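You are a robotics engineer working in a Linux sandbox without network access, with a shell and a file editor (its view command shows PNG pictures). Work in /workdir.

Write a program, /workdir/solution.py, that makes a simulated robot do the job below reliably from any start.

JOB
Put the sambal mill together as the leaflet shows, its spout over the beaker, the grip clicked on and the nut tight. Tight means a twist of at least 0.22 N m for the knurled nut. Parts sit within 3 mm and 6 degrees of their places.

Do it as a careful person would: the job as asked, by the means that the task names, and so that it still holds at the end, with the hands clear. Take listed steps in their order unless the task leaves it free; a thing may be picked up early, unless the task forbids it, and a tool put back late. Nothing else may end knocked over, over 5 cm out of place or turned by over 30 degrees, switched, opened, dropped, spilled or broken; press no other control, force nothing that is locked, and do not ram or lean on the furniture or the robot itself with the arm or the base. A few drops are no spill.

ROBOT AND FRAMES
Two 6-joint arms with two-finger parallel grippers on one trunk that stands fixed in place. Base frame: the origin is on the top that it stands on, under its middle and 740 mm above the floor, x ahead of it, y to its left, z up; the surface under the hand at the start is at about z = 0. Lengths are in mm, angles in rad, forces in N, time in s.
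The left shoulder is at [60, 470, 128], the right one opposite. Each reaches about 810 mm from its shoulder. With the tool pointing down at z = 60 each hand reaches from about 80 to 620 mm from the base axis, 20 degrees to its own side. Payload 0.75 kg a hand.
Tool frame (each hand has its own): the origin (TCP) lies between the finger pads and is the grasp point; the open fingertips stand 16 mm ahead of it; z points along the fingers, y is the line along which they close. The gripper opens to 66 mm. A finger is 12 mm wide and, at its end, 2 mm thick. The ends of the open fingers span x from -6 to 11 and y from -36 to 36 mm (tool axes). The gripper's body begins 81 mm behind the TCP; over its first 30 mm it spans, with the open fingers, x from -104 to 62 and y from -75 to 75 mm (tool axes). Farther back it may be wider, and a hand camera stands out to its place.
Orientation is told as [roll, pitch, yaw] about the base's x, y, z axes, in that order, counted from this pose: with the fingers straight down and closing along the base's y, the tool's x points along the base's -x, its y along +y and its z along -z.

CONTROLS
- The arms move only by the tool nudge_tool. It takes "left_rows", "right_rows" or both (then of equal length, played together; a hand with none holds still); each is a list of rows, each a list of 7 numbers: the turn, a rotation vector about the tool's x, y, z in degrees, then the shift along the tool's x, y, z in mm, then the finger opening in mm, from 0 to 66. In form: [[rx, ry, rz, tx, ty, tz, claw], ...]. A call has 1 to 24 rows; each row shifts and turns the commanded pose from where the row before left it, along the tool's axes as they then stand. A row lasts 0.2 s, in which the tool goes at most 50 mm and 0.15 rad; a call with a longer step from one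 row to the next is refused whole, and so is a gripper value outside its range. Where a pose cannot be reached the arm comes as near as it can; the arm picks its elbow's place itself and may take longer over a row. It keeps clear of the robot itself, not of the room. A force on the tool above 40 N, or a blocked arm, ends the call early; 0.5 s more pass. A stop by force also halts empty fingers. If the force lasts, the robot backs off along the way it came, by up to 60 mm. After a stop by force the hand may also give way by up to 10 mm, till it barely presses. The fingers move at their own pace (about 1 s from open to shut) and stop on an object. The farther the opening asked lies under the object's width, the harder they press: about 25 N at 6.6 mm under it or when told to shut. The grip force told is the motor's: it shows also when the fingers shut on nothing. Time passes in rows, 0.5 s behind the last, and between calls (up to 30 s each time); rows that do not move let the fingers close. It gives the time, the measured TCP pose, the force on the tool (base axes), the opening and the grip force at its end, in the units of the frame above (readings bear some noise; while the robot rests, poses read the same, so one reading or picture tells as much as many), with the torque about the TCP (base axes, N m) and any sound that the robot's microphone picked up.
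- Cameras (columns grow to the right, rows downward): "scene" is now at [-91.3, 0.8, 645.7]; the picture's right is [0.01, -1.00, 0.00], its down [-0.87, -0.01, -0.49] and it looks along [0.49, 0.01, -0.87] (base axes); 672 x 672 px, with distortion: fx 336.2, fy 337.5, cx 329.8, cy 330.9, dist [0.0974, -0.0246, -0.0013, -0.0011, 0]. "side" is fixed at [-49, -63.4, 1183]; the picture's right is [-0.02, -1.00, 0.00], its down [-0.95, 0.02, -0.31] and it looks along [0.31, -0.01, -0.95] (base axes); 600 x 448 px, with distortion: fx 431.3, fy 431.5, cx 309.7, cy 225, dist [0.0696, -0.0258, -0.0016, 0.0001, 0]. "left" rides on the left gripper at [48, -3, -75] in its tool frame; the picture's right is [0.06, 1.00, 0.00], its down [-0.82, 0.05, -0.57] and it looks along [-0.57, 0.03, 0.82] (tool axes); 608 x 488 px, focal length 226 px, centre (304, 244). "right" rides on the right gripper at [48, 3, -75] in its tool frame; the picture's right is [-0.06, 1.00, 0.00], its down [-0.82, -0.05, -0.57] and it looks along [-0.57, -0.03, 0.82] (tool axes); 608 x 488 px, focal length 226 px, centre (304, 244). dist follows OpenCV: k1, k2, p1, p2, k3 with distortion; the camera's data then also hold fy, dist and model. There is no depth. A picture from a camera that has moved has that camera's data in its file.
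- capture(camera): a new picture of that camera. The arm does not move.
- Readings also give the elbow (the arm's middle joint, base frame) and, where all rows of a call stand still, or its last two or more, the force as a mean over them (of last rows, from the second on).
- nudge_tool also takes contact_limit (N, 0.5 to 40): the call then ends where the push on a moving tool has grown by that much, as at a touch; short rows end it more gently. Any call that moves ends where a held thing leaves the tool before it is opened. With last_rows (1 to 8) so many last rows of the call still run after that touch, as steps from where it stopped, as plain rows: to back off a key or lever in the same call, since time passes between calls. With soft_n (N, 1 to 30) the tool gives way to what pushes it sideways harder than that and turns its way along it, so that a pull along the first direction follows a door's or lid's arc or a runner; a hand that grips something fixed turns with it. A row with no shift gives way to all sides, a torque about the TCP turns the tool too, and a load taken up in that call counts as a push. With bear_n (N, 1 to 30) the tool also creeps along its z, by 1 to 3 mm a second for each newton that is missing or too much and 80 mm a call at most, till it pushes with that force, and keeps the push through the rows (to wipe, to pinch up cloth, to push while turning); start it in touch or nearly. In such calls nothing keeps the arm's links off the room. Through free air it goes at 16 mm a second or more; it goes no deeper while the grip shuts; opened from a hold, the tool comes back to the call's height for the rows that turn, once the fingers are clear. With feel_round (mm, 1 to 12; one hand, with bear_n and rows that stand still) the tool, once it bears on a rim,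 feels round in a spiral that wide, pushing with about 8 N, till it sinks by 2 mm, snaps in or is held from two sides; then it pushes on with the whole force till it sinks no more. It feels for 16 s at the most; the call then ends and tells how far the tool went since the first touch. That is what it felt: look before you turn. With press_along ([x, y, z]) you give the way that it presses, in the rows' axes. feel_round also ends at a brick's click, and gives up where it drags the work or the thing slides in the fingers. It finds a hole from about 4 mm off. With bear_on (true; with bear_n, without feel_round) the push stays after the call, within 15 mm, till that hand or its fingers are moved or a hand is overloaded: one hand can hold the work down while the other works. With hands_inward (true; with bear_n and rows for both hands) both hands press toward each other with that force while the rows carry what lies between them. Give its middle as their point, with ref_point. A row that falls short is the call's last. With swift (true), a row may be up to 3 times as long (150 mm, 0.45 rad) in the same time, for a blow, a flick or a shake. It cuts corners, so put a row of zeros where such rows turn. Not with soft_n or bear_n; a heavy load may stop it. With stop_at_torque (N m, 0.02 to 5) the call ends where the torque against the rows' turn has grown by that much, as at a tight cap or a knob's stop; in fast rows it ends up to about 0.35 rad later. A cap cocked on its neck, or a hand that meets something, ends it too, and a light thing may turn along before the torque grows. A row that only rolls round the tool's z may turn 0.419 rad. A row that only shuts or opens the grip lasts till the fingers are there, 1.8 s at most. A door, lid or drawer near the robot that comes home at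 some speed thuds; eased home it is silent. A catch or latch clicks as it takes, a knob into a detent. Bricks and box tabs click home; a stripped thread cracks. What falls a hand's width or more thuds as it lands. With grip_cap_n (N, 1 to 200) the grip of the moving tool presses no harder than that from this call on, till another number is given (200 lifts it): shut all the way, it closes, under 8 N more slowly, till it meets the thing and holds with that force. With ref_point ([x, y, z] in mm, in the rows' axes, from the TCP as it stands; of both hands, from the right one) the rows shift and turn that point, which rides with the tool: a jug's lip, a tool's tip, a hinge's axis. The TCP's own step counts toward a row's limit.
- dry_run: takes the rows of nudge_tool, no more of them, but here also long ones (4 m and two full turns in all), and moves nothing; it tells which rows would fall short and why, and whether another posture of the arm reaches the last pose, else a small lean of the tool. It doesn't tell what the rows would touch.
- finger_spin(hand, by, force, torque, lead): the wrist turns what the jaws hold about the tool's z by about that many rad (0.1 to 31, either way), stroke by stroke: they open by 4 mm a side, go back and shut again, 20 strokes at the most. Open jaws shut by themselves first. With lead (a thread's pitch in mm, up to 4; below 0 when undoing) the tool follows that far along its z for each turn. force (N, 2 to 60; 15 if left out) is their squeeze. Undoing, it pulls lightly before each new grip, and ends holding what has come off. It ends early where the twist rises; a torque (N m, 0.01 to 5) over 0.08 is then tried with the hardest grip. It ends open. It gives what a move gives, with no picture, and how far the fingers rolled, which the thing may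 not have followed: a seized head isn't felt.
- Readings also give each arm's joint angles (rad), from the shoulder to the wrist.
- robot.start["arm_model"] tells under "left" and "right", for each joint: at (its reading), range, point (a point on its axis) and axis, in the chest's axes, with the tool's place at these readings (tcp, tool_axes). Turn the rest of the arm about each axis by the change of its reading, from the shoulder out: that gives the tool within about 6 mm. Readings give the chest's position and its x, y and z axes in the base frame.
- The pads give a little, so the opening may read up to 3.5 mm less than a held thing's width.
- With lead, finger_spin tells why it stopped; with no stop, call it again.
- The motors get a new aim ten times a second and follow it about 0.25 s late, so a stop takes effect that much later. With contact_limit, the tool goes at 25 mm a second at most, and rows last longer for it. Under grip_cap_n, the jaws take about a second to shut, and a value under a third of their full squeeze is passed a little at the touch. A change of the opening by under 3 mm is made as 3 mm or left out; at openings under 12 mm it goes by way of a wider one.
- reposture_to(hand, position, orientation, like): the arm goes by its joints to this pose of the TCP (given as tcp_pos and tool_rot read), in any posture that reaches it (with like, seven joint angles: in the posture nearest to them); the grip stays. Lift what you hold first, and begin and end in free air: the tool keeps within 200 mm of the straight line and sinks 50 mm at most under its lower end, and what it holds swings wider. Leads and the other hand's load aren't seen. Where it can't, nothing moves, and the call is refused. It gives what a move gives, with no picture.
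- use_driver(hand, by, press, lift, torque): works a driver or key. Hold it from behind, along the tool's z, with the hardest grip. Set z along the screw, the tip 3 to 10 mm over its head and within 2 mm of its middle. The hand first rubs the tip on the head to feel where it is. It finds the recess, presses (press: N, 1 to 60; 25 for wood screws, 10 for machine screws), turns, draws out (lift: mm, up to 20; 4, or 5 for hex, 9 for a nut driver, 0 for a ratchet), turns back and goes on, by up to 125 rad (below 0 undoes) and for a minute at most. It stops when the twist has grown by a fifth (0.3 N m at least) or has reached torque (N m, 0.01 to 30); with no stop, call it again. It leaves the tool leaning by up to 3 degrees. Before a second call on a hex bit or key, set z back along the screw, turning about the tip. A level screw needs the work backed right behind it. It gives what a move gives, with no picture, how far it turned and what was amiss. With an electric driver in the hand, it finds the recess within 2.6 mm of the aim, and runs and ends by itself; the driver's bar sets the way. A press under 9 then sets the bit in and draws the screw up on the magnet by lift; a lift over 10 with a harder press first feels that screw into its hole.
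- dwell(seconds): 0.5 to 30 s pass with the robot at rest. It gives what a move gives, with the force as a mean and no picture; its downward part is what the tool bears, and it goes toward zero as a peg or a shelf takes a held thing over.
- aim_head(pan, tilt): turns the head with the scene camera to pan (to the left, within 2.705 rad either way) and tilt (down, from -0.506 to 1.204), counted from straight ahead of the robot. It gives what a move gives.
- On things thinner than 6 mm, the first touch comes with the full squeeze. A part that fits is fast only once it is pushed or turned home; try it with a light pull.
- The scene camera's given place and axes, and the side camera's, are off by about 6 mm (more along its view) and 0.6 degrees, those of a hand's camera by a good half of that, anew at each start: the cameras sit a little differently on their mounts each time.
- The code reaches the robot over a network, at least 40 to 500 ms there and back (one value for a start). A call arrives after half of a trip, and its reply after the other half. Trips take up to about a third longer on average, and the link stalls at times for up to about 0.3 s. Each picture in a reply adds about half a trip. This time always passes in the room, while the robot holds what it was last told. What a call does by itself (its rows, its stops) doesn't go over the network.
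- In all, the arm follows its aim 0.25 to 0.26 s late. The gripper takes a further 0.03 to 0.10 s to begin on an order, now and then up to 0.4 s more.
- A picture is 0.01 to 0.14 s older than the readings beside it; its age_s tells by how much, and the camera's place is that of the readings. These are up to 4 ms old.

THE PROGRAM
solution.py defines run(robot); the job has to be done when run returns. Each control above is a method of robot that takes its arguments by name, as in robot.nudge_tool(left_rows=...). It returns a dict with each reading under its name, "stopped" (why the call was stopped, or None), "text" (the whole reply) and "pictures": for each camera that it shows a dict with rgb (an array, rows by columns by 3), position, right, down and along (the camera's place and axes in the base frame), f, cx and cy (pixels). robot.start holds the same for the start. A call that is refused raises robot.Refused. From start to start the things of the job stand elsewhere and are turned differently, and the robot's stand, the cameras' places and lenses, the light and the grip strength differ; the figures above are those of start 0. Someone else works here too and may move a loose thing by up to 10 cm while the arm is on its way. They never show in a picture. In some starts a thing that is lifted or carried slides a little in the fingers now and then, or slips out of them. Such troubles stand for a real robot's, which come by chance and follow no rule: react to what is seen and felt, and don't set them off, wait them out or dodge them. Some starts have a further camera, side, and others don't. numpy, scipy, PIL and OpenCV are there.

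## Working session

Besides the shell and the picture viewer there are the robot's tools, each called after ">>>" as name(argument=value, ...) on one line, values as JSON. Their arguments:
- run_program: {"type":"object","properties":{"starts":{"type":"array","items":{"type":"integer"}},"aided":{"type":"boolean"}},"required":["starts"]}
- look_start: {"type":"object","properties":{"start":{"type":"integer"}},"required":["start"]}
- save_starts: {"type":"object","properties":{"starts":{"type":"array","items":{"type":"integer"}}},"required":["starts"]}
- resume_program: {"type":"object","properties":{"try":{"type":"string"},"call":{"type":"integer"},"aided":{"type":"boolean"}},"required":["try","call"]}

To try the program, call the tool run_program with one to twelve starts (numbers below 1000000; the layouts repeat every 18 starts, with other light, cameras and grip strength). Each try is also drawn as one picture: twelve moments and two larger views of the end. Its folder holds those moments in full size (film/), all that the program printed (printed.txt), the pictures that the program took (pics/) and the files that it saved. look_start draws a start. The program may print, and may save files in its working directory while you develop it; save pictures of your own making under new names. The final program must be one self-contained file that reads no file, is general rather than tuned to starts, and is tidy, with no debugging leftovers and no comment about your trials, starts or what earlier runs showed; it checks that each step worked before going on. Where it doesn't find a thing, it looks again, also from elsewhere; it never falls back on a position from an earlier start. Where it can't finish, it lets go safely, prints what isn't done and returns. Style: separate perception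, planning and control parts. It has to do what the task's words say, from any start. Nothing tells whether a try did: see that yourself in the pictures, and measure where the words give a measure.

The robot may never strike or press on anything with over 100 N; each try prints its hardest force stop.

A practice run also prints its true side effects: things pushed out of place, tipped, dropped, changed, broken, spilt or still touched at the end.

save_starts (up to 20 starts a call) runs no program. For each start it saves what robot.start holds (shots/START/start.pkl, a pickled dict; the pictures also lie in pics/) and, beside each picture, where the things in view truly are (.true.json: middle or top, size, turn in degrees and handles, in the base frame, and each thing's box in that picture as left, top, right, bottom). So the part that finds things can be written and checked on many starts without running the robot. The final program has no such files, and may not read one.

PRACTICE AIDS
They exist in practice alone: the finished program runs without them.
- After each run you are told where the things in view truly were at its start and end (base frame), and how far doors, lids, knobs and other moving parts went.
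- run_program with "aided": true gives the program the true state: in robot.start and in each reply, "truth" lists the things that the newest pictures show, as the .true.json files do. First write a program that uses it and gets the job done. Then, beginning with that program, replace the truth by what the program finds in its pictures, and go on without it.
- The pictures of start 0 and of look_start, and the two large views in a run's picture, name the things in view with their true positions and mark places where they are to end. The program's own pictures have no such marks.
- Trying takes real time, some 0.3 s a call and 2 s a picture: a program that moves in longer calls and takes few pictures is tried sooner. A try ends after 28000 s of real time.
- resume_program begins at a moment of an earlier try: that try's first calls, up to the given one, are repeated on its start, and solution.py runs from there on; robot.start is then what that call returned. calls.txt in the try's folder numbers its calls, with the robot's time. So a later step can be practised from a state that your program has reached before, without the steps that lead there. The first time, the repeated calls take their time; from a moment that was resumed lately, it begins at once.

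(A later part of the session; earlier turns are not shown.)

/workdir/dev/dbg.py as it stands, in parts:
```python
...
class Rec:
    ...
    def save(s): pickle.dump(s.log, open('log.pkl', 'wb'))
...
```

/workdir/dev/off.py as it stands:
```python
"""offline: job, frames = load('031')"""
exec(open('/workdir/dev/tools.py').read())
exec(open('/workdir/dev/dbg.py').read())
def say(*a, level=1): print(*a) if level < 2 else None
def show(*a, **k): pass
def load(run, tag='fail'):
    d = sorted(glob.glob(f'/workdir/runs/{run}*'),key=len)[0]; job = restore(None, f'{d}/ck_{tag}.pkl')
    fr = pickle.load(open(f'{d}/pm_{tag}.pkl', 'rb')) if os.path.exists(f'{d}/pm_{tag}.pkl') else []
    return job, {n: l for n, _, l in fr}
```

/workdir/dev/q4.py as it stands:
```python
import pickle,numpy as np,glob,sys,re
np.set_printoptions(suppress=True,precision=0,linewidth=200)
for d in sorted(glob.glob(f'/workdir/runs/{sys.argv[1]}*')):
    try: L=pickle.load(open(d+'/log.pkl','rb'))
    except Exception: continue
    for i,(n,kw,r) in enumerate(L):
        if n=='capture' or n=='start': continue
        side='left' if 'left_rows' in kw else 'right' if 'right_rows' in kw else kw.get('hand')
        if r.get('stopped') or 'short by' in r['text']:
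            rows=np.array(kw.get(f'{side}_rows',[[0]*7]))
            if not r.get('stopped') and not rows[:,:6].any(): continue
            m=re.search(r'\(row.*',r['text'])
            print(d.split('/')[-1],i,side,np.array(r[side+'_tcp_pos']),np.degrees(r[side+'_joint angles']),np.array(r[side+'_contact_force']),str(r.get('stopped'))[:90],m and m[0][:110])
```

>>> run_program(starts=[43,44,45,48,50,51,54,55,56,57,46,47], aided=true)

```text
start 43: the program ran to its end; ended at 1505 s after 936 calls; force stops 0; side effects: none; picture: runs/047_start43/film.png
truly, at the start (base frame, mm): steel beaker middle [151.0, 129.0, 23.0], turned -70.0 degrees; spouted catch pan middle [464.0, 26.0, 14.0], turned 6.0 degrees; grooved bed stone middle [54.0, 100.0, 11.0], turned -170.0 degrees; brass spacer middle [470.0, 198.0, 5.0], turned 71.0 degrees; runner stone middle [91.0, -145.0, 40.0], turned -87.0 degrees; mill hopper middle [307.0, -233.0, 23.0], turned -136.0 degrees; crank arm middle [61.0, -303.0, 18.0], turned 67.0 degrees; pressure spring middle [357.0, 100.0, 9.0], turned -119.0 degrees; knurled nut middle [406.0, -356.0, 8.0], turned -43.0 degrees; wooden crank grip middle [245.0, -114.0, 14.0], turned -96.0 degrees; leaflet middle [559.0, -291.0, 133.0], turned -89.0 degrees; tomato middle [541.0, 400.0, 24.0], turned -90.0 degrees; tomato middle [536.0, 285.0, 25.0], turned -10.0 degrees; enamel plate middle [561.0, 340.0, 8.0], turned -90.0 degrees; tomato middle [586.0, 340.0, 25.0], turned -50.0 degrees
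truly, at the end (base frame, mm): steel beaker middle [199.0, -21.0, 33.0], turned -100.0 degrees; spouted catch pan middle [278.0, -20.0, 84.0], turned -89.0 degrees; grooved bed stone middle [291.0, -19.0, 85.0], turned -90.0 degrees; brass spacer middle [291.0, -20.0, 92.0], turned 3.0 degrees; runner stone middle [291.0, -20.0, 137.0], turned -75.0 degrees; mill hopper middle [291.0, -20.0, 135.0], turned -84.0 degrees; crank arm middle [253.0, -9.0, 181.0], turned 164.0 degrees; pressure spring middle [292.0, -21.0, 190.0], turned -109.0 degrees; knurled nut middle [291.0, -20.0, 206.0], turned -8.0 degrees; wooden crank grip middle [209.0, 3.0, 199.0], turned 173.0 degrees; leaflet middle [559.0, -291.0, 133.0], turned -89.0 degrees; tomato middle [541.0, 400.0, 24.0], turned -90.0 degrees; tomato middle [536.0, 285.0, 25.0], turned -10.0 degrees; enamel plate middle [561.0, 340.0, 8.0], turned -90.0 degrees; tomato middle [586.0, 340.0, 25.0], turned -50.0 degrees
[785] TWIST [0.35 0.4 0.45 0.48 0.56]
Setback: the grip has slipped out of the fingers.
find@24 beaker@65 pan@130 stone@189 spacer@246 runner@308 hopper@365 crank@424 spring@476 nut@520 tighten@785 grip@910 click@933

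start 44: the program ran to its end; ended at 1337 s after 916 calls; force stops 0; side effects: none; picture: runs/047_start44/film.png
truly, at the start (base frame, mm): steel beaker middle [484.0, 325.0, 23.0], turned 108.0 degrees; spouted catch pan middle [458.0, 160.0, 14.0], turned -176.0 degrees; grooved bed stone middle [174.0, 8.0, 11.0], turned -31.0 degrees; brass spacer middle [293.0, 265.0, 5.0], turned -154.0 degrees; runner stone middle [324.0, -197.0, 40.0], turned 12.0 degrees; mill hopper middle [454.0, -195.0, 23.0], turned -166.0 degrees; crank arm middle [188.0, -252.0, 18.0], turned 42.0 degrees; pressure spring middle [528.0, 30.0, 9.0], turned -143.0 degrees; knurled nut middle [378.0, -338.0, 8.0], turned 25.0 degrees; wooden crank grip middle [498.0, -76.0, 14.0], turned -12.0 degrees; tomato middle [641.0, 400.0, 24.0], turned -90.0 degrees; tomato middle [636.0, 285.0, 25.0], turned -10.0 degrees; leaflet middle [668.0, -252.0, 133.0], turned -88.0 degrees; enamel plate middle [661.0, 340.0, 8.0], turned -90.0 degrees; tomato middle [686.0, 340.0, 25.0], turned -50.0 degrees
truly, at the end (base frame, mm): steel beaker middle [300.0, -20.0, 33.0], turned 33.0 degrees; spouted catch pan middle [379.0, -20.0, 84.0], turned -90.0 degrees; grooved bed stone middle [391.0, -20.0, 85.0], turned 2.0 degrees; brass spacer middle [391.0, -20.0, 92.0], turned -117.0 degrees; runner stone middle [391.0, -20.0, 137.0], turned 81.0 degrees; mill hopper middle [392.0, -20.0, 135.0], turned -123.0 degrees; crank arm middle [385.0, -59.0, 181.0], turned -100.0 degrees; pressure spring middle [392.0, -19.0, 190.0], turned -159.0 degrees; knurled nut middle [391.0, -20.0, 206.0], turned 59.0 degrees; wooden crank grip middle [376.0, -103.0, 199.0],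 turned -101.0 degrees
[801] TWIST [0.51 0.5 0.43 0.43 0.43]
find@24 beaker@66 pan@127 stone@185 spacer@242 runner@305 hopper@361 crank@423 spring@471 nut@514 tighten@801 grip@894 click@913

start 45: the program ran to its end; ended at 1754 s after 888 calls; force stops 0; side effects: none; picture: runs/047_start45/film.png
truly, at the start (base frame, mm): steel beaker middle [315.0, 434.0, 23.0], turned 64.0 degrees; spouted catch pan middle [173.0, 160.0, 14.0], turned -68.0 degrees; grooved bed stone middle [197.0, -147.0, 11.0], turned 32.0 degrees; brass spacer middle [353.0, 233.0, 5.0], turned -155.0 degrees; runner stone middle [79.0, -101.0, 40.0], turned -98.0 degrees; mill hopper middle [373.0, 73.0, 23.0], turned 87.0 degrees; crank arm middle [61.0, -235.0, 18.0], turned -99.0 degrees; pressure spring middle [3.0, 201.0, 9.0], turned 177.0 degrees; knurled nut middle [227.0, -280.0, 8.0], turned -174.0 degrees; wooden crank grip middle [121.0, -331.0, 14.0], turned 19.0 degrees; leaflet middle [389.0, -306.0, 133.0], turned -92.0 degrees; tomato middle [441.0, 450.0, 24.0], turned -90.0 degrees; tomato middle [436.0, 335.0, 25.0], turned -10.0 degrees; tomato middle [486.0, 390.0, 25.0], turned -50.0 degrees; enamel plate middle [461.0, 390.0, 8.0], turned -90.0 degrees
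truly, at the end (base frame, mm): steel beaker middle [99.0, 31.0, 33.0], turned 66.0 degrees; spouted catch pan middle [178.0, 31.0, 84.0], turned -91.0 degrees; grooved bed stone middle [191.0, 30.0, 85.0], turned 90.0 degrees; brass spacer middle [191.0, 30.0, 92.0], turned 152.0 degrees; runner stone middle [191.0, 30.0, 137.0], turned -172.0 degrees; mill hopper middle [191.0, 30.0, 135.0], turned 71.0 degrees; crank arm middle [167.0, 61.0, 181.0], turned 127.0 degrees; pressure spring middle [191.0, 29.0, 190.0], turned 155.0 degrees; knurled nut middle [191.0, 30.0, 206.0], turned -143.0 degrees; wooden crank grip middle [140.0, 98.0, 199.0], turned -108.0 degrees; leaflet middle [389.0, -306.0, 133.0], turned -92.0 degrees; tomato middle [441.0, 450.0, 24.0], turned -90.0 degrees; tomato middle [436.0, 335.0, 25.0], turned -10.0 degrees; tomato middle [486.0, 390.0, 25.0], turned -50.0 degrees; enamel plate middle [461.0, 390.0, 8.0], turned -90.0 degrees; leaflet middle [475.0, -805.0, 133.0], turned -90.0 degrees
[769] TWIST [0.45 0.54 0.5 0.48 0.47]
find@23 beaker@63 pan@120 stone@179 spacer@233 runner@297 hopper@351 crank@411 spring@461 nut@502 tighten@769 grip@865 click@885

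start 48: the program ran to its end; ended at 1438 s after 918 calls; force stops 0; side effects: none; picture: runs/047_start48/film.png
truly, at the start (base frame, mm): steel beaker middle [44.0, 127.0, 23.0], turned 116.0 degrees; spouted catch pan middle [295.0, 233.0, 14.0], turned 75.0 degrees; grooved bed stone middle [166.0, 284.0, 11.0], turned -87.0 degrees; brass spacer middle [72.0, 276.0, 5.0], turned 107.0 degrees; runner stone middle [333.0, -97.0, 40.0], turned -174.0 degrees; mill hopper middle [40.0, -221.0, 23.0], turned 170.0 degrees; crank arm middle [185.0, -113.0, 18.0], turned -63.0 degrees; pressure spring middle [304.0, 348.0, 9.0], turned -15.0 degrees; knurled nut middle [259.0, -242.0, 8.0], turned -63.0 degrees; wooden crank grip middle [312.0, -394.0, 14.0], turned -159.0 degrees; leaflet middle [518.0, -216.0, 133.0], turned -90.0 degrees; tomato middle [486.0, 335.0, 25.0], turned -10.0 degrees
truly, at the end (base frame, mm): steel beaker middle [150.0, 29.0, 33.0], turned 117.0 degrees; spouted catch pan middle [228.0, 30.0, 84.0], turned -90.0 degrees; grooved bed stone middle [241.0, 31.0, 85.0], turned 90.0 degrees; brass spacer middle [241.0, 30.0, 92.0], turned 72.0 degrees; runner stone middle [241.0, 30.0, 137.0], turned 155.0 degrees; mill hopper middle [242.0, 31.0, 135.0], turned -165.0 degrees; crank arm middle [244.0, -9.0, 181.0], turned -86.0 degrees; pressure spring middle [242.0, 31.0, 190.0], turned -18.0 degrees; knurled nut middle [241.0, 30.0, 206.0], turned -148.0 degrees; wooden crank grip middle [247.0, -54.0, 199.0], turned -74.0 degrees; tomato middle [491.0, 450.0, 24.0], turned -90.0 degrees; tomato middle [486.0, 335.0, 25.0], turned -10.0 degrees; tomato middle [536.0, 390.0, 25.0], turned -50.0 degrees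; enamel plate middle [511.0, 390.0, 8.0], turned -90.0 degrees; leaflet middle [518.0, -216.0, 133.0], turned -90.0 degrees
Setback: the pan is not where it was.
[806] TWIST [0.33 0.29 0.32 0.34 0.39 0.39]
find@26 beaker@66 pan@139 stone@200 spacer@256 runner@320 hopper@375 crank@436 spring@484 nut@527 tighten@806 grip@898 click@915

start 50: the program ran to its end; ended at 1832 s after 1053 calls; force stops 0; side effects: none; picture: runs/047_start50/film.png
truly, at the start (base frame, mm): steel beaker middle [181.0, 379.0, 23.0], turned 124.0 degrees; spouted catch pan middle [363.0, 485.0, 14.0], turned 101.0 degrees; grooved bed stone middle [326.0, 364.0, 11.0], turned 95.0 degrees; brass spacer middle [141.0, 122.0, 5.0], turned 143.0 degrees; runner stone middle [111.0, -84.0, 40.0], turned -19.0 degrees; mill hopper middle [336.0, -231.0, 23.0], turned 132.0 degrees; crank arm middle [170.0, -199.0, 18.0], turned -169.0 degrees; pressure spring middle [257.0, 422.0, 9.0], turned -4.0 degrees; knurled nut middle [338.0, -41.0, 8.0], turned -20.0 degrees; wooden crank grip middle [140.0, 45.0, 14.0], turned 76.0 degrees; tomato middle [536.0, 385.0, 25.0], turned -10.0 degrees; paper rice parcel middle [366.0, -795.0, 24.0], turned -90.0 degrees
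truly, at the end (base frame, mm): steel beaker middle [199.0, 81.0, 33.0], turned 35.0 degrees; spouted catch pan middle [279.0, 79.0, 84.0], turned -88.0 degrees; grooved bed stone middle [291.0, 80.0, 85.0], turned -1.0 degrees; brass spacer middle [291.0, 80.0, 92.0], turned 153.0 degrees; runner stone middle [291.0, 80.0, 137.0], turned 87.0 degrees; mill hopper middle [291.0, 80.0, 135.0], turned -169.0 degrees; crank arm middle [293.0, 119.0, 181.0], turned 87.0 degrees; pressure spring middle [290.0, 79.0, 190.0], turned 29.0 degrees; knurled nut middle [291.0, 80.0, 206.0], turned -124.0 degrees; wooden crank grip middle [295.0, 165.0, 199.0], turned 125.0 degrees; tomato middle [541.0, 500.0, 24.0], turned -90.0 degrees; tomato middle [536.0, 385.0, 25.0], turned -10.0 degrees; enamel plate middle [561.0, 440.0, 8.0], turned -90.0 degrees; tomato middle [586.0, 440.0, 25.0], turned -50.0 degrees; paper rice parcel middle [366.0, -795.0, 24.0], turned -90.0 degrees
Setback: the nut has slipped out of the fingers.
[916] TWIST [0.3 0.25 0.29 0.49 0.36 0.39 0.34]
Setback: the grip has slipped out of the fingers.
find@24 beaker@64 pan@127 stone@185 spacer@240 runner@299 hopper@356 crank@419 spring@470 nut@626 tighten@916 grip@1033 click@1050

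start 51: the program ran to its end; ended at 1475 s after 921 calls; force stops 0; side effects: none; picture: runs/047_start51/film.png
truly, at the start (base frame, mm): steel beaker middle [213.0, 297.0, 23.0], turned 93.0 degrees; spouted catch pan middle [376.0, 305.0, 14.0], turned 79.0 degrees; grooved bed stone middle [368.0, 439.0, 11.0], turned 34.0 degrees; brass spacer middle [151.0, 217.0, 5.0], turned -87.0 degrees; runner stone middle [49.0, 119.0, 40.0], turned 174.0 degrees; mill hopper middle [283.0, -72.0, 23.0], turned 34.0 degrees; crank arm middle [67.0, -182.0, 18.0], turned -147.0 degrees; pressure spring middle [127.0, 355.0, 9.0], turned 104.0 degrees; knurled nut middle [394.0, 93.0, 8.0], turned 57.0 degrees; wooden crank grip middle [343.0, -186.0, 14.0], turned -146.0 degrees; tomato middle [536.0, 385.0, 25.0], turned -10.0 degrees; tomato middle [541.0, 500.0, 24.0], turned -90.0 degrees; enamel plate middle [561.0, 440.0, 8.0], turned -90.0 degrees; tomato middle [586.0, 440.0, 25.0], turned -50.0 degrees; leaflet middle [536.0, -195.0, 133.0], turned -96.0 degrees; paper rice parcel middle [366.0, -795.0, 24.0], turned -90.0 degrees
truly, at the end (base frame, mm): steel beaker middle [200.0, 80.0, 33.0], turned 79.0 degrees; spouted catch pan middle [279.0, 80.0, 84.0], turned -90.0 degrees; grooved bed stone middle [291.0, 80.0, 85.0], turned 0.0 degrees; brass spacer middle [291.0, 80.0, 92.0], turned -35.0 degrees; runner stone middle [291.0, 80.0, 137.0], turned -100.0 degrees; mill hopper middle [292.0, 79.0, 135.0], turned 44.0 degrees; crank arm middle [254.0, 67.0, 181.0], turned -161.0 degrees; pressure spring middle [292.0, 80.0, 190.0], turned -38.0 degrees; knurled nut middle [291.0, 80.0, 206.0], turned -13.0 degrees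; wooden crank grip middle [211.0, 52.0, 199.0], turned -139.0 degrees; tomato middle [541.0, 500.0, 24.0], turned -90.0 degrees; tomato middle [536.0, 385.0, 25.0], turned -10.0 degrees; enamel plate middle [561.0, 440.0, 8.0], turned -90.0 degrees; tomato middle [586.0, 440.0, 25.0], turned -50.0 degrees; leaflet middle [536.0, -195.0, 133.0], turned -96.0 degrees; paper rice parcel middle [366.0, -795.0, 24.0], turned -90.0 degrees
[845] TWIST [0.35 0.3 0.3 0.29 0.24 0.27 0.27 0.23 0.21 0.22 0.23 0.2 ]
find@24 beaker@65 pan@125 stone@184 spacer@237 runner@301 hopper@356 crank@417 spring@468 nut@512 tighten@845 grip@898 click@918

start 54: the program ran to its end; ended at 1638 s after 905 calls; force stops 0; side effects: none; picture: runs/047_start54/film.png
truly, at the start (base frame, mm): steel beaker middle [452.0, 362.0, 23.0], turned 81.0 degrees; spouted catch pan middle [360.0, 222.0, 14.0], turned 98.0 degrees; grooved bed stone middle [136.0, 192.0, 11.0], turned 44.0 degrees; brass spacer middle [237.0, 312.0, 5.0], turned 137.0 degrees; runner stone middle [242.0, -116.0, 40.0], turned -6.0 degrees; mill hopper middle [394.0, -116.0, 23.0], turned 91.0 degrees; crank arm middle [367.0, -318.0, 18.0], turned -66.0 degrees; pressure spring middle [522.0, 126.0, 9.0], turned -74.0 degrees; knurled nut middle [182.0, -227.0, 8.0], turned -113.0 degrees; wooden crank grip middle [456.0, 21.0, 14.0], turned 23.0 degrees; leaflet middle [625.0, -262.0, 133.0], turned -91.0 degrees
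truly, at the end (base frame, mm): steel beaker middle [250.0, 30.0, 33.0], turned 21.0 degrees; spouted catch pan middle [328.0, 30.0, 84.0], turned -89.0 degrees; grooved bed stone middle [341.0, 30.0, 85.0], turned 0.0 degrees; brass spacer middle [341.0, 30.0, 92.0], turned -156.0 degrees; runner stone middle [341.0, 30.0, 137.0], turned 12.0 degrees; mill hopper middle [341.0, 31.0, 135.0], turned 118.0 degrees; crank arm middle [380.0, 38.0, 181.0], turned 12.0 degrees; pressure spring middle [340.0, 31.0, 190.0], turned -93.0 degrees; knurled nut middle [341.0, 30.0, 206.0], turned 130.0 degrees; wooden crank grip middle [424.0, 48.0, 199.0], turned -147.0 degrees; tomato middle [591.0, 450.0, 24.0], turned -90.0 degrees; tomato middle [586.0, 335.0, 25.0], turned -10.0 degrees
[788] TWIST [0.36 0.32 0.43 0.33 0.24 0.33]
find@25 beaker@67 pan@126 stone@186 spacer@243 runner@304 hopper@362 crank@423 spring@474 nut@517 tighten@788 grip@880 click@902

start 55: the program ran to its end; ended at 1408 s after 926 calls; force stops 0; side effects: none; picture: runs/047_start55/film.png
truly, at the start (base frame, mm): steel beaker middle [305.0, 412.0, 23.0], turned 167.0 degrees; spouted catch pan middle [415.0, 110.0, 14.0], turned 44.0 degrees; grooved bed stone middle [108.0, 255.0, 11.0], turned -142.0 degrees; brass spacer middle [255.0, 196.0, 5.0], turned -107.0 degrees; runner stone middle [240.0, -268.0, 40.0], turned -62.0 degrees; mill hopper middle [374.0, -276.0, 23.0], turned -96.0 degrees; crank arm middle [258.0, -380.0, 18.0], turned -122.0 degrees; pressure spring middle [276.0, -141.0, 9.0], turned -43.0 degrees; knurled nut middle [423.0, -21.0, 8.0], turned 50.0 degrees; wooden crank grip middle [350.0, -142.0, 14.0], turned -76.0 degrees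; leaflet middle [577.0, -265.0, 133.0], turned -90.0 degrees; tomato middle [536.0, 285.0, 25.0], turned -10.0 degrees
truly, at the end (base frame, mm): steel beaker middle [199.0, -21.0, 33.0], turned 47.0 degrees; spouted catch pan middle [278.0, -19.0, 84.0], turned -90.0 degrees; grooved bed stone middle [291.0, -20.0, 85.0], turned -90.0 degrees; brass spacer middle [291.0, -20.0, 92.0], turned -93.0 degrees; runner stone middle [291.0, -20.0, 137.0], turned -11.0 degrees; mill hopper middle [291.0, -20.0, 135.0], turned -35.0 degrees; crank arm middle [279.0, 17.0, 181.0], turned 108.0 degrees; pressure spring middle [291.0, -21.0, 190.0], turned -56.0 degrees; knurled nut middle [291.0, -20.0, 206.0], turned -3.0 degrees; wooden crank grip middle [265.0, 61.0, 199.0], turned -143.0 degrees; tomato middle [541.0, 400.0, 24.0], turned -90.0 degrees; leaflet middle [577.0, -265.0, 133.0], turned -90.0 degrees; tomato middle [536.0, 285.0, 25.0], turned -10.0 degrees; enamel plate middle [561.0, 340.0, 8.0], turned -90.0 degrees; tomato middle [586.0, 340.0, 25.0], turned -50.0 degrees
Setback: the runner is not where it was.
[807] TWIST [0.29 0.27 0.23 0.31 0.43 0.46 0.39 0.37]
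find@25 beaker@65 pan@123 stone@182 spacer@233 runner@302 hopper@358 crank@417 spring@466 nut@518 tighten@807 grip@900 click@923

start 56: the program ran to its end; ended at 1544 s after 928 calls; force stops 0; side effects: none; picture: runs/047_start56/film.png
truly, at the start (base frame, mm): steel beaker middle [267.0, 117.0, 23.0], turned 132.0 degrees; spouted catch pan middle [324.0, 273.0, 14.0], turned -83.0 degrees; grooved bed stone middle [402.0, -26.0, 11.0], turned 4.0 degrees; brass spacer middle [446.0, 51.0, 5.0], turned -89.0 degrees; runner stone middle [279.0, -333.0, 40.0], turned 122.0 degrees; mill hopper middle [360.0, -187.0, 23.0], turned -64.0 degrees; crank arm middle [63.0, -309.0, 18.0], turned 33.0 degrees; pressure spring middle [76.0, 253.0, 9.0], turned 52.0 degrees; knurled nut middle [64.0, -83.0, 8.0], turned -87.0 degrees; wooden crank grip middle [187.0, -304.0, 14.0], turned 156.0 degrees; leaflet middle [564.0, -247.0, 133.0], turned -88.0 degrees; tomato middle [541.0, 400.0, 24.0], turned -90.0 degrees; tomato middle [536.0, 285.0, 25.0], turned -10.0 degrees; enamel plate middle [561.0, 340.0, 8.0], turned -90.0 degrees; tomato middle [586.0, 340.0, 25.0], turned -50.0 degrees
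truly, at the end (base frame, mm): steel beaker middle [199.0, -21.0, 33.0], turned 102.0 degrees; spouted catch pan middle [278.0, -19.0, 84.0], turned -91.0 degrees; grooved bed stone middle [291.0, -20.0, 85.0], turned 0.0 degrees; brass spacer middle [291.0, -20.0, 92.0], turned -104.0 degrees; runner stone middle [291.0, -19.0, 137.0], turned -170.0 degrees; mill hopper middle [291.0, -19.0, 135.0], turned -29.0 degrees; crank arm middle [330.0, -14.0, 181.0], turned 8.0 degrees; pressure spring middle [290.0, -19.0, 190.0], turned 150.0 degrees; knurled nut middle [291.0, -20.0, 206.0], turned 154.0 degrees; wooden crank grip middle [375.0, -7.0, 199.0], turned -161.0 degrees; tomato middle [541.0, 400.0, 24.0], turned -90.0 degrees; leaflet middle [564.0, -247.0, 133.0], turned -88.0 degrees; tomato middle [536.0, 285.0, 25.0], turned -10.0 degrees; enamel plate middle [561.0, 340.0, 8.0], turned -90.0 degrees; tomato middle [586.0, 340.0, 25.0], turned -50.0 degrees
Setback: the crank is not where it was.
[850] TWIST [0.29 0.4 0.28 0.36 0.34 0.33 0.5 ]
find@25 beaker@66 pan@126 stone@185 spacer@239 runner@304 hopper@362 crank@477 spring@529 nut@572 tighten@850 grip@904 click@925

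start 57: the program ran to its end; ended at 1322 s after 894 calls; force stops 0; side effects: none; picture: runs/047_start57/film.png
truly, at the start (base frame, mm): steel beaker middle [301.0, 360.0, 23.0], turned 48.0 degrees; spouted catch pan middle [536.0, 218.0, 14.0], turned 89.0 degrees; grooved bed stone middle [213.0, 186.0, 11.0], turned -82.0 degrees; brass spacer middle [392.0, 317.0, 5.0], turned 153.0 degrees; runner stone middle [479.0, 80.0, 40.0], turned -8.0 degrees; mill hopper middle [454.0, -117.0, 23.0], turned 7.0 degrees; crank arm middle [262.0, -317.0, 18.0], turned 17.0 degrees; pressure spring middle [186.0, 304.0, 9.0], turned -41.0 degrees; knurled nut middle [234.0, -209.0, 8.0], turned 40.0 degrees; wooden crank grip middle [163.0, 39.0, 14.0], turned 76.0 degrees
truly, at the end (base frame, mm): steel beaker middle [299.0, 81.0, 33.0], turned -12.0 degrees; spouted catch pan middle [378.0, 81.0, 84.0], turned -90.0 degrees; grooved bed stone middle [391.0, 81.0, 85.0], turned -91.0 degrees; runner stone middle [391.0, 80.0, 137.0], turned 70.0 degrees; mill hopper middle [392.0, 80.0, 135.0], turned -23.0 degrees; crank arm middle [377.0, 43.0, 181.0], turned -111.0 degrees; pressure spring middle [392.0, 81.0, 190.0], turned 43.0 degrees; knurled nut middle [391.0, 80.0, 206.0], turned -2.0 degrees; wooden crank grip middle [361.0, 1.0, 199.0], turned -78.0 degrees
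Setback: the runner has slipped out of the fingers.
[815] TWIST [0.42 0.36 0.4 0.42 0.49]
find@25 beaker@66 pan@128 stone@188 spacer@246 runner@342 hopper@396 crank@455 spring@502 nut@549 tighten@815 grip@871 click@891

start 46: the program ran to its end; ended at 1571 s after 917 calls; force stops 0; side effects: none; picture: runs/047_start46/film.png
truly, at the start (base frame, mm): steel beaker middle [342.0, 240.0, 23.0], turned -105.0 degrees; spouted catch pan middle [247.0, 416.0, 14.0], turned -126.0 degrees; grooved bed stone middle [393.0, 417.0, 11.0], turned -162.0 degrees; brass spacer middle [432.0, 207.0, 5.0], turned 32.0 degrees; runner stone middle [394.0, -318.0, 40.0], turned 102.0 degrees; mill hopper middle [543.0, 132.0, 23.0], turned 37.0 degrees; crank arm middle [167.0, -44.0, 18.0], turned -36.0 degrees; pressure spring middle [265.0, 190.0, 9.0], turned -19.0 degrees; knurled nut middle [298.0, -232.0, 8.0], turned -104.0 degrees; wooden crank grip middle [429.0, -95.0, 14.0], turned 55.0 degrees; leaflet middle [598.0, -226.0, 133.0], turned -99.0 degrees
truly, at the end (base frame, mm): steel beaker middle [299.0, 81.0, 33.0], turned -138.0 degrees; spouted catch pan middle [378.0, 81.0, 84.0], turned -90.0 degrees; grooved bed stone middle [391.0, 81.0, 85.0], turned 90.0 degrees; brass spacer middle [391.0, 80.0, 92.0], turned 62.0 degrees; runner stone middle [391.0, 80.0, 137.0], turned 101.0 degrees; mill hopper middle [391.0, 80.0, 135.0], turned 33.0 degrees; crank arm middle [421.0, 106.0, 181.0], turned 40.0 degrees; pressure spring middle [390.0, 80.0, 190.0], turned -24.0 degrees; knurled nut middle [391.0, 80.0, 206.0], turned -72.0 degrees; wooden crank grip middle [456.0, 135.0, 199.0], turned 105.0 degrees
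Setback: neither arm can get at the pan.
Setback: the pan is not where it seemed to be.
[837] TWIST [0.38 0.34 0.36 0.45 0.28 0.31]
find@25 beaker@65 pan@142 stone@202 spacer@261 runner@360 hopper@417 crank@475 spring@523 nut@566 tighten@837 grip@891 click@914

start 47: the program ran to its end; ended at 1554 s after 892 calls; force stops 0; side effects: none; picture: runs/047_start47/film.png
truly, at the start (base frame, mm): steel beaker middle [351.0, 320.0, 23.0], turned 72.0 degrees; spouted catch pan middle [341.0, 161.0, 14.0], turned 180.0 degrees; grooved bed stone middle [183.0, 244.0, 11.0], turned 26.0 degrees; brass spacer middle [447.0, 262.0, 5.0], turned 19.0 degrees; runner stone middle [387.0, -183.0, 40.0], turned -20.0 degrees; mill hopper middle [481.0, 1.0, 23.0], turned -85.0 degrees; crank arm middle [313.0, -416.0, 18.0], turned 38.0 degrees; pressure spring middle [457.0, 93.0, 9.0], turned 62.0 degrees; knurled nut middle [171.0, -184.0, 8.0], turned 92.0 degrees; wooden crank grip middle [277.0, -141.0, 14.0], turned -22.0 degrees; leaflet middle [661.0, -281.0, 133.0], turned -91.0 degrees
truly, at the end (base frame, mm): steel beaker middle [300.0, -20.0, 33.0], turned -25.0 degrees; spouted catch pan middle [378.0, -20.0, 84.0], turned -89.0 degrees; grooved bed stone middle [391.0, -19.0, 85.0], turned 90.0 degrees; brass spacer middle [391.0, -19.0, 92.0], turned 25.0 degrees; runner stone middle [391.0, -20.0, 137.0], turned -29.0 degrees; mill hopper middle [391.0, -20.0, 135.0], turned -89.0 degrees; crank arm middle [393.0, -60.0, 181.0], turned -87.0 degrees; pressure spring middle [391.0, -19.0, 190.0], turned 61.0 degrees; knurled nut middle [391.0, -20.0, 206.0], turned 81.0 degrees; wooden crank grip middle [395.0, -105.0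, 199.0], turned -94.0 degrees
Setback: the beaker is not where it was.
[816] TWIST [0.31 0.32 0.41 0.52 0.39]
find@25 beaker@83 pan@144 stone@202 spacer@256 runner@321 hopper@378 crank@437 spring@488 nut@534 tighten@816 grip@869 click@889
```

```bash
cd /workdir/dev; cat q7.py; python q7.py 047; python q4.py 047; python q6.py 047
```

```text
import pickle,glob,sys,re
import numpy as np
for run in sorted(glob.glob('/workdir/runs/%s*'%sys.argv[1])):
    try: L=pickle.load(open(run+'/log.pkl','rb')); txt=open(run+'/log.txt').read()
    except Exception: continue
    P=[(int(c),float(t),float(s)) for c,t,s in re.findall(r'\[(\d+)\]   piece (\S+) (\S+)',txt)]
    if len(P)<30: continue
    off=int(re.match(r'\[(\d+)',txt)[1]) if len(sys.argv)>2 else 0
    off=int(sys.argv[2]) if len(sys.argv)>2 else 0
    yaw={};tot=0;prev=None
    for i in range(P[0][0]-2,min(P[-1][0]+3,len(L)+off)):
        t=[x for x in (L[i-off][2].get('truth') or []) if 'nut' in x['name']]
        if t:
            if prev is not None: tot+=-((t[0]['yaw']-prev+180)%360-180)
            prev=t[0]['yaw']
        yaw[i]=tot
    end=tot; side='left' if 'left_rows' in L[P[0][0]-off][1] else 'right'
    print(run[14:],'total',end,'grip',L[P[-1][0]-off][2][side+'_grip_force'],'pieces',len(P))
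    s='';last=None
    for c,t,st in P:
        if yaw[c]>end-75: s+=(' |' if last and c>last+1 else '')+f' {yaw[c]-end:.0f}:{t:.2f}'+(f'({st:.0f})' if st>4.4 else ''); last=c
    print('  ',s)
047_start43 total 2203.0 grip 33.3 pieces 162
    -70:0.01 -55:0.01 | -40:0.02 -25:0.16 -12:0.27 -7:0.34 -4:0.24 -4:0.35 | -3:0.27 -3:0.40 -3:0.36 -2:0.30 | -2:0.37 -2:0.39 -1:0.45(5) | -1:0.28 -1:0.33 0:0.48(5) | 0:0.31 0:0.35 0:0.56(6)
047_start44 total 2218.0 grip 28.5 pieces 166
    -74:0.04 -59:0.00 | -44:0.04 -29:0.15 -15:0.27 -5:0.41 -4:0.35 -4:0.51 | -3:0.33 -3:0.50 -3:0.40 -2:0.45 | -2:0.26 -2:0.43 -2:0.33 -1:0.38 | -1:0.30 -1:0.43 -1:0.32 -1:0.40 | 0:0.21 0:0.43 0:0.27 0:0.38
047_start45 total 2205.0 grip 33.3 pieces 163
    -61:0.04 | -46:0.04 -31:0.18 -16:0.28 -7:0.40 -7:0.45 | -7:0.33 -5:0.54 -4:0.15(8) | -3:0.37 -3:0.50 -3:0.34 -2:0.48 | -2:0.36 -2:0.48 -1:0.32 -1:0.45 | -1:0.36 -1:0.47 0:0.31 0:0.46
047_start46 total 2201.0 grip 30.3 pieces 159
    -69:0.02 -54:0.01 -40:0.10 -25:0.08 -11:0.27 -6:0.38 -3:0.27 -2:0.33 | -2:0.18 -2:0.34(7) | -2:0.24 -2:0.36(6) | -1:0.23 -1:0.45(5) | -1:0.23 -1:0.28(5) | -1:0.28 0:0.31(5)
047_start47 total 2217.0 grip 33.1 pieces 164
    -70:0.04 -55:0.04 | -40:0.06 -26:0.15 -12:0.26 -5:0.19 -4:0.20 -4:0.17 -4:0.31 | -4:0.23 -3:0.32 -3:0.25 -3:0.32 | -3:0.26 -2:0.25 -1:0.41(6) | -1:0.36 0:0.52(7) | 0:0.30 0:0.27 0:0.39 0:0.29
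047_start48 total 2214.0 grip 31.4 pieces 171
    -74:0.06 | -59:0.08 -43:0.04 -28:0.12 -14:0.25 -6:0.25 -6:0.26 -5:0.33 | -5:0.26 -5:0.26 -4:0.29 -4:0.23 | -4:0.32 -4:0.25 -3:0.28 -3:0.28 | -3:0.32 -3:0.30 -2:0.34 -2:0.34 | -2:0.39 -2:0.26 -1:0.34 -1:0.28 | -1:0.38 -1:0.11 0:0.36 0:0.25 0:0.39(5)
047_start50 total 2217.0 grip 24.0 pieces 177
    -74:0.01 | -59:0.06 -44:0.05 -30:0.08 -15:0.30 -12:0.27 -10:0.19 -9:0.29 | -9:0.23 -8:0.18 -8:0.20 -8:0.16 -8:0.25 | -8:0.29 -7:0.15 -7:0.20 -7:0.17 -7:0.24 -7:0.14 -7:0.25 | -6:0.19 -2:0.49 -2:0.26(7) | -2:0.25 -2:0.31 -2:0.26 -1:0.36 | -1:0.28 -1:0.31 -1:0.24 -1:0.39 | -1:0.28 0:0.32 0:0.24 0:0.34(6)
047_start51 total 2260.0 grip 28.8 pieces 203
    -67:0.04 -53:0.05 -38:0.09 -23:0.14 -11:0.21 -9:0.27 -9:0.28 -8:0.35 | -8:0.24 -7:0.30 -7:0.25 -7:0.24(5) | -6:0.20 -6:0.30 -6:0.18 -6:0.27 | -5:0.23 -5:0.25 -5:0.22 -5:0.29 | -5:0.21 -5:0.24 -4:0.23 -4:0.24 | -4:0.17 -4:0.25 -4:0.20 -4:0.20 -3:0.27(8) | -3:0.21 -3:0.27 -3:0.17 -3:0.24 -3:0.17 | -3:0.14 -2:0.21 -2:0.18 -2:0.23 -2:0.17(5) | -2:0.18 -2:0.21 -2:0.21 -2:0.19 | -2:0.15 -2:0.19 -1:0.19 -1:0.20 -1:0.22(8) | -1:0.21 -1:0.22 -1:0.14 -1:0.17 -1:0.23(7) | -1:0.17 -1:0.18 -1:0.14 0:0.20 0:0.17(7)
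047_start54 total 2215.0 grip 33.0 pieces 161
    -72:0.04 -57:0.02 -42:0.04 -28:0.08 -13:0.24 -4:0.32 -3:0.36(6) | -3:0.30 -3:0.32(7) | -2:0.34 -2:0.37 -2:0.43(4) -1:0.35(9) | -1:0.33 -1:0.29(8) | -1:0.24 0:0.24(7) | 0:0.33 0:0.29(8)
047_start55 total 2216.0 grip 23.7 pieces 172
    -68:0.02 -52:0.06 -37:0.05 -23:0.13 -10:0.29 -7:0.15 -6:0.14 -6:0.24(7) | -6:0.17 -6:0.14 -5:0.17 -3:0.27(5) | -3:0.23 -3:0.19(5) | -3:0.26 -2:0.31(5) | -2:0.22 -2:0.28 -2:0.43(8) | -2:0.23 -1:0.21 -1:0.23 -1:0.46 | -1:0.23 -1:0.27 -1:0.39(8) | 0:0.27 0:0.19 0:0.29 0:0.37
047_start56 total 2220.0 grip 28.7 pieces 168
    -72:0.05 | -58:0.08 -43:0.05 -28:0.15 -15:0.19 -9:0.19 -5:0.23 -4:0.29 | -4:0.22 -4:0.19 -4:0.30 -4:0.40(5) | -3:0.27 -3:0.28(5) | -3:0.32 -3:0.28 -2:0.26 -2:0.36 | -2:0.32 -2:0.34(5) | -2:0.28 -1:0.33(5) | -1:0.30 -1:0.31 -1:0.37 0:0.50
047_start57 total 2202.0 grip 32.8 pieces 160
    -67:0.04 -52:0.08 -37:0.06 -22:0.19 -9:0.34 -3:0.33 -3:0.42 | -3:0.33 -2:0.34 -2:0.36(5) | -2:0.40 -2:0.34 -1:0.40(5) | -1:0.42 -1:0.23(5) | -1:0.43 0:0.46 0:0.49 0:0.44(8)
047_start43 805 right [ 244. -129.   66.] [  48.    1.    0.  139.   92.   28. -125.] [-1.  2.  2.] stopped in row 7 (right hand): the held thing left the tool; the commanded pose is now the None
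047_start50 487 right [336. -52.  88.] [44. 22.  0. 95. 42. 52. 94.] [-2. -0.  0.] stopped in row 3 (right hand): the held thing left the tool; the commanded pose is now the None
047_start50 974 left [166. 236.  83.] [  48.    4.    0.  121.   23.   81. -144.] [ 0. -1.  0.] stopped in row 8 (left hand): the held thing left the tool; the commanded pose is now the  None
047_start57 334 left [370.  97. 136.] [ 40.  12.   0. 100.  37.  48. 110.] [ 1. -0.  0.] stopped in row 2 (left hand): the held thing left the tool; the commanded pose is now the  None
047_start43 805 grip
    804 nudge_tool 3 [244.7, -125.7, 17.8] [([244.0, -115.0, 14.0], 86)]
    805 nudge_tool 9 [243.6, -128.8, 66.5] [([237.0, -111.0, 14.0], 84)]
    808 nudge_tool 4 [242.5, -131.7, 82.3] [([237.0, -111.0, 14.0], 84)]
047_start50 487 nut
    486 nudge_tool 9 [335.7, -52.7, 70.1] [([334.0, -44.0, 61.0], 2)]
    487 nudge_tool 3 [336.5, -52.0, 88.4] [([222.0, -89.0, 8.0], 180)]
    490 nudge_tool 17 [285.3, -474.9, 319.6] [([222.0, -89.0, 8.0], 180)]
047_start50 974 grip
    973 nudge_tool 3 [169.5, 232.2, 20.9] [([157.0, 227.0, 14.0], 85)]
    974 nudge_tool 8 [166.5, 235.6, 83.1] [([173.0, 246.0, 14.0], 84)]
    977 nudge_tool 16 [268.5, 104.6, 270.4] [([173.0, 246.0, 14.0], 84)]
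047_start57 334 runner
    333 nudge_tool 2 [387.0, 98.4, 147.4] [([390.0, 80.0, 143.0], 0)]
    334 nudge_tool 2 [370.4, 97.2, 136.3] [([391.0, 80.0, 137.0], 0)]
    337 nudge_tool 3 [369.9, 95.9, 261.3] [([391.0, 80.0, 137.0], 0)]
```

```bash
cd /workdir/dev; grep -n "stroke\|idle\|width" ../runs/047_start51/log.txt | tail -45; ls ../runs/047_start51 | head -40; cat ../runs/047_start51/printed.txt | tail -5
```

```text
47:[41] width 51.40 27.30
100:[81] width 4.30 27.70
173:[140] width 57.00 27.90
246:[199] width 16.80 28.10
311:[253] width 24.40 27.80
387:[318] width 2.10 28.10
454:[375] width 33.10 28.00
522:[433] width 17.70 28.20
582:[485] width 33.10 27.80
623:[541] idle [0.07 0.09 0.07 0.11 0.09 0.08 0.07 0.11 0.07 0.07 0.06]
636:[556] stroke 207.50 [-0.04 0. 0.02 0.05 -0.03 0.03 0.05 -0.01 0.07 0.04 0.06]
649:[571] stroke 206.81 [ 0.03 -0.02 0.08 0. 0.09 0.04 0.02 0. 0.04 0.09 0.06]
662:[586] stroke 206.12 [0.02 0.04 0.07 0.01 0.06 0.05 0.09 0.04 0.05 0.05 0.09]
675:[601] stroke 205.44 [ 0.03 0.05 0.09 -0.04 0.01 0.04 0.06 0. 0.05 0.01 0.06]
688:[616] stroke 204.75 [0.06 0.06 0.03 0.05 0.03 0.04 0.08 0.02 0.04 0.07 0.06]
701:[631] stroke 204.06 [0.01 0.02 0.05 0.04 0.06 0.03 0.07 0. 0.04 0.09 0.05]
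714:[646] stroke 203.38 [ 0.06 0.01 0.09 -0.03 0.02 0.06 0.06 0. 0.08 0.08 0.05]
727:[661] stroke 202.69 [ 0.05 0.02 0.06 0.01 0.02 0.01 0.05 -0.01 0.04 0.1 0.07]
740:[676] stroke 202.00 [ 0.04 -0.01 0.04 0.04 -0.01 0.1 0.03 0.01 0.08 -0.01 0.08]
753:[691] stroke 201.31 [0.04 0.02 0.03 0.05 0.04 0.05 0.02 0.01 0.08 0.03 0.07]
766:[706] stroke 200.62 [0.07 0. 0.05 0. 0.02 0.06 0.05 0.02 0.01 0.05 0.06]
779:[721] stroke 199.94 [0.02 0.02 0.06 0.02 0.06 0. 0.05 0.04 0.1 0.03 0.08]
792:[736] stroke 199.25 [ 0.06 0. 0.06 -0.01 0.04 0.04 0.08 -0.02 0.04 0.03 0.08]
804:[750] stroke 198.56 [0.02 0.05 0.04 0.05 0.09 0.14 0.21 0.27 0.28 0.35]
810:[758] stroke 198.50 [0.24 0.3 0.25 0.24]
816:[766] stroke 198.50 [0.2 0.3 0.18 0.27]
822:[774] stroke 198.50 [0.23 0.25 0.22 0.29]
828:[782] stroke 198.50 [0.21 0.24 0.23 0.24]
835:[791] stroke 198.50 [0.17 0.25 0.2 0.2 0.27]
842:[800] stroke 198.50 [0.21 0.27 0.17 0.24 0.17]
849:[809] stroke 198.50 [0.14 0.21 0.18 0.23 0.17]
855:[817] stroke 198.50 [0.18 0.21 0.21 0.19]
862:[826] stroke 198.50 [0.15 0.19 0.19 0.2 0.22]
869:[835] stroke 198.50 [0.21 0.22 0.14 0.17 0.23]
876:[844] stroke 198.50 [0.17 0.18 0.14 0.2 0.17]
899:[864] width 28.60 28.20
calls.txt
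ck_beaker.pkl
ck_click.pkl
ck_crank.pkl
ck_find.pkl
ck_grip.pkl
ck_hopper.pkl
ck_nut.pkl
ck_pan.pkl
ck_runner.pkl
ck_spacer.pkl
ck_spring.pkl
ck_stone.pkl
ck_tighten.pkl
film
film.png
fits
log.pkl
log.txt
pics
printed.txt
solution.py
[845] TWIST [0.35 0.3 0.3 0.29 0.24 0.27 0.27 0.23 0.21 0.22 0.23 0.2 ]
find@24 beaker@65 pan@125 stone@184 spacer@237 runner@301 hopper@356 crank@417 spring@468 nut@512 tighten@845 grip@898 click@918
```

```bash
cd /workdir/dev; grep -n "" ../runs/047_start46/log.txt | sed -n '/CHECKPOINT beaker/,/width/p' | grep -v "miss\|down" | cut -c1-220 | head -60; cat pl1.py; cat mklay.py
```

```text
76:[65] CHECKPOINT beaker 65
78:[68]   seen crank 0.85 [135.33 -16.73 -0.23]
79:[68]   seen grip 0.70 [442.71 -73.99 11.6 ]
80:[68]   seen hopper 0.59 [543.18 132.44 1.71]
81:[68]   seen nut 0.98 [ 295.94 -229.52 -0.62]
82:[68]   seen runner 0.81 [ 392.09 -316.17 -1.07]
83:[68]   seen spacer 0.79 [434.77 208.36 0.67]
84:[68]   seen spring 0.44 [268.9 191.26 -0. ]
85:[68]   seen stone 0.91 [400.06 420.02 -0.17]
86:[68] TROUBLE neither arm can get at the pan
87:[68] CHECKPOINT t68 68
88:[68] fit:2198 > approach:2017 > plan_move:1414 Trouble('neither arm can get at the pan')
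89:[68] Traceback (most recent call last):
90:  File "solution.py", line 2330, in persist
91:    return step()
92:  File "solution.py", line 2198, in fit
93:    move = self.approach(name)
94:  File "solution.py", line 2017, in approach
95:    plan_move(name, planned, goals, seat.entry + APPROACH + 6 - seat.height - drop, obstacles, self.tried)
96:    ~~~~~~~~~^^^^^^^^^^^^^^^^^^^^^^^^^^^^^^^^^^^^^^^^^^^^^^^^^^^^^^^^^^^^^^^^^^^^^^^^^^^^^^^^^^^^^^^^^^^^^
97:  File "solution.py", line 1414, in plan_move
98:    raise Trouble(f'neither arm can get at the {name}')
99:<run_path>.Trouble: neither arm can get at the pan
100:
101:[71]   seen crank 0.86 [135.41 -16.71 -0.45]
102:[71]   seen grip 0.71 [443.01 -74.17 11.51]
103:[71]   seen hopper 0.59 [546.66 131.79 0.54]
104:[71]   seen nut 0.97 [ 296.13 -229.65 -0.92]
105:[71]   seen runner 0.80 [ 392.37 -316.35 -1.42]
106:[71]   seen spacer 0.80 [434.53 208.36 0.98]
107:[71]   seen spring 0.44 [268.97 191.32 -0.07]
108:[71]   seen stone 0.91 [400.19 420.14 -0.35]
110:[73] FALL pan [0.39] [25.71]
112:[75] FALL pan [0.26] [-18.39]
114:[77] FALL pan [0.22] [-31.85]
115:[77] WEIGHED [-204.48 -245.95 -263.48]
116:[77] TROUBLE the pan is not where it seemed to be
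117:[77] CHECKPOINT t77 77
118:[77] fit:2196 > locate:1941 > sight_fall:1031 Trouble('the pan is not where it seemed to be')
119:[77] Traceback (most recent call last):
120:  File "solution.py", line 2330, in persist
121:    return step()
122:  File "solution.py", line 2196, in fit
123:    self.locate(name)
124:    ~~~~~~~~~~~^^^^^^
125:  File "solution.py", line 1941, in locate
126:    world.sight_fall(self.close_views(middle_of(name, world.loose[name])), name)
127:    ~~~~~~~~~~~~~~~~^^^^^^^^^^^^^^^^^^^^^^^^^^^^^^^^^^^^^^^^^^^^^^^^^^^^^^^^^^^^
128:  File "solution.py", line 1031, in sight_fall
129:    raise Trouble(f'the {name} is not where it seemed to be')
130:<run_path>.Trouble: the pan is not where it seemed to be
131:
133:[81]   seen crank 0.85 [135.61 -16.7 -0.68]
134:[81]   seen grip 0.71 [443.18 -74.19 11.41]
135:[81]   seen hopper 0.59 [546.86 132. 0.15]
136:[81]   seen nut 0.98 [ 296.36 -229.79 -1.22]
137:[81]   seen pan 0.52 [260.94 410.09 1.68]
138:[81]   seen runner 0.80 [ 392.35 -316.3 -1.36]
139:[81]   seen spacer 0.79 [434.24 208.23 1.28]
140:[81]   seen spring 0.44 [268.86 191.33 -0.14]
exec(open('/workdir/dev/off.py').read())
from multiprocessing import Pool
def say(*a,**k): pass
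def one(s):
    L=pickle.load(open(f'/workdir/dev/lay{s}.pkl','rb')); out=''; t0=time.time(); job=Job.__new__(Job); w=job.world=World()
    w.calibration=Calibration(standing(*L['base'][:2,3],0,yaw_of(L['base']))); w.fitted={'base':np.eye(4),'spindle':np.eye(4)}
    if L.get('leaflet') is not None: w.furniture.append((SHAPES['leaflet'],L['leaflet']))
    w.loose={k:v for k,v in L.items() if v is not None and k in SEATS}
    for n,seat in SEATS.items():
        fall=SPACER_DROP*(n=='spacer'); goals=[(0.0,shifted(w.base@p,UP*fall)) for p in job.places(n)]
        try:
            if n not in w.loose: raise Trouble('?')
            for k in range(2):
                m=plan_move(n,w.loose[n],goals,seat.entry+APPROACH+6-seat.height-fall,job.obstacles(n)); w.loose[n]=m.goal
                out+=f' {n[:3]}:{m.side[0]}{m.cost:.0f}'+('' if m.final else '>')
                if m.final: break
            w.fitted[n]=inverse(w.base)@shifted(m.goal,-UP*fall)
        except Trouble as e: out+=f' {n[:3]}:'+('?' if str(e)=='?' else 'FAIL'); w.fitted[n]=job.places(n)[0]
        w.loose.pop(n,None)
    try: side,p=plan_press(carry(w.base@w.fitted['grip'],UP*48),job.obstacles()); out+=f' press:{side[0]}{angle_between(p[:3,2],-UP):.0f}'
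    except Trouble: out+=' press:FAIL'
    print(s,'%.0fs'%(time.time()-t0),out,flush=True)
if __name__=='__main__': Pool(2).map(one,list(map(int,sys.argv[1:])) or range(18),1)
from tools import *
for s in range(9,18):
    tr=[]
    for f in glob.glob(f'/workdir/shots/{s}/pics/*.true.json'):
        d=json.load(open(f)); tr+= d if isinstance(d,list) else d.get('things',[])
    T=true_poses(tr); v=loadv(f'/workdir/shots/{s}/pics/000_scene.png'); b=find_base(v); l=find_leaflet(v,b.pose)
    print(s,b.pose[:3,3].round(),round(yaw_of(b.pose)),'%.2f'%b.score,None if l is None else l[:2,3].round(),[n for n in LOOKS if n not in T],[ (t['centre']) for t in tr if t['name']=='leaflet'][:1])
    pickle.dump(dict(T,base=b.pose,leaflet=l),open(f'lay{s}.pkl','wb'))
```

```bash
cd /workdir/dev; grep -n "seen pan\|plan pan\|part pan" ../runs/047_start46/log.txt | cut -c1-200; ls ../runs/047_start46/pics | head -30; python - <<'E'
from PIL import Image
import glob
f=sorted(glob.glob('/workdir/runs/047_start46/pics/*_scene.png'),key=lambda f:int(f.split('/')[-1].split('_')[0]))
print(f[:5])
im=Image.new('RGB',(1344,672))
for i,g in enumerate((f[1],f[3])): im.paste(Image.open(g),(672*i,0))
im.save('/workdir/v/a.png')
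E
```

```text
27:[27]   seen pan 0.59 [563.64 132.42 0.01]
137:[81]   seen pan 0.52 [260.94 410.09 1.68]
149:[87] plan pan left 1.54 True [ -1.37 8.02 128.78 -26.94 64.3 -38.33] [ -36.21 28.3 80.27 -29.19 56.56 -112.38] (3, 22, 0.3) None
151:[89] part pan 0.58 1556.98 [ 0.33 3.95 -0.81 -0. 0. -0.38] [0.15 0.08 0.2 ]
154:[92] part pan 0.69 1440.83 [ 1.31 -1.43 0. 0. -0. 0.2 ] [0.08 0.06 0.16]
000_left.json
000_left.png
000_right.json
000_right.png
000_scene.json
000_scene.png
000_side.json
000_side.png
004_scene.json
004_scene.png
007_left.json
007_left.png
010_left.json
010_left.png
013_left.json
013_left.png
019_left.json
019_left.png
025_right.json
025_right.png
029_right.json
029_right.png
034_right.json
034_right.png
036_right.json
036_right.png
039_scene.json
039_scene.png
042_left.json
042_left.png
['/workdir/runs/047_start46/pics/000_scene.png', '/workdir/runs/047_start46/pics/004_scene.png', '/workdir/runs/047_start46/pics/039_scene.png', '/workdir/runs/047_start46/pics/089_scene.png', '/workdir/runs/047_start46/pics/092_scene.png']
```

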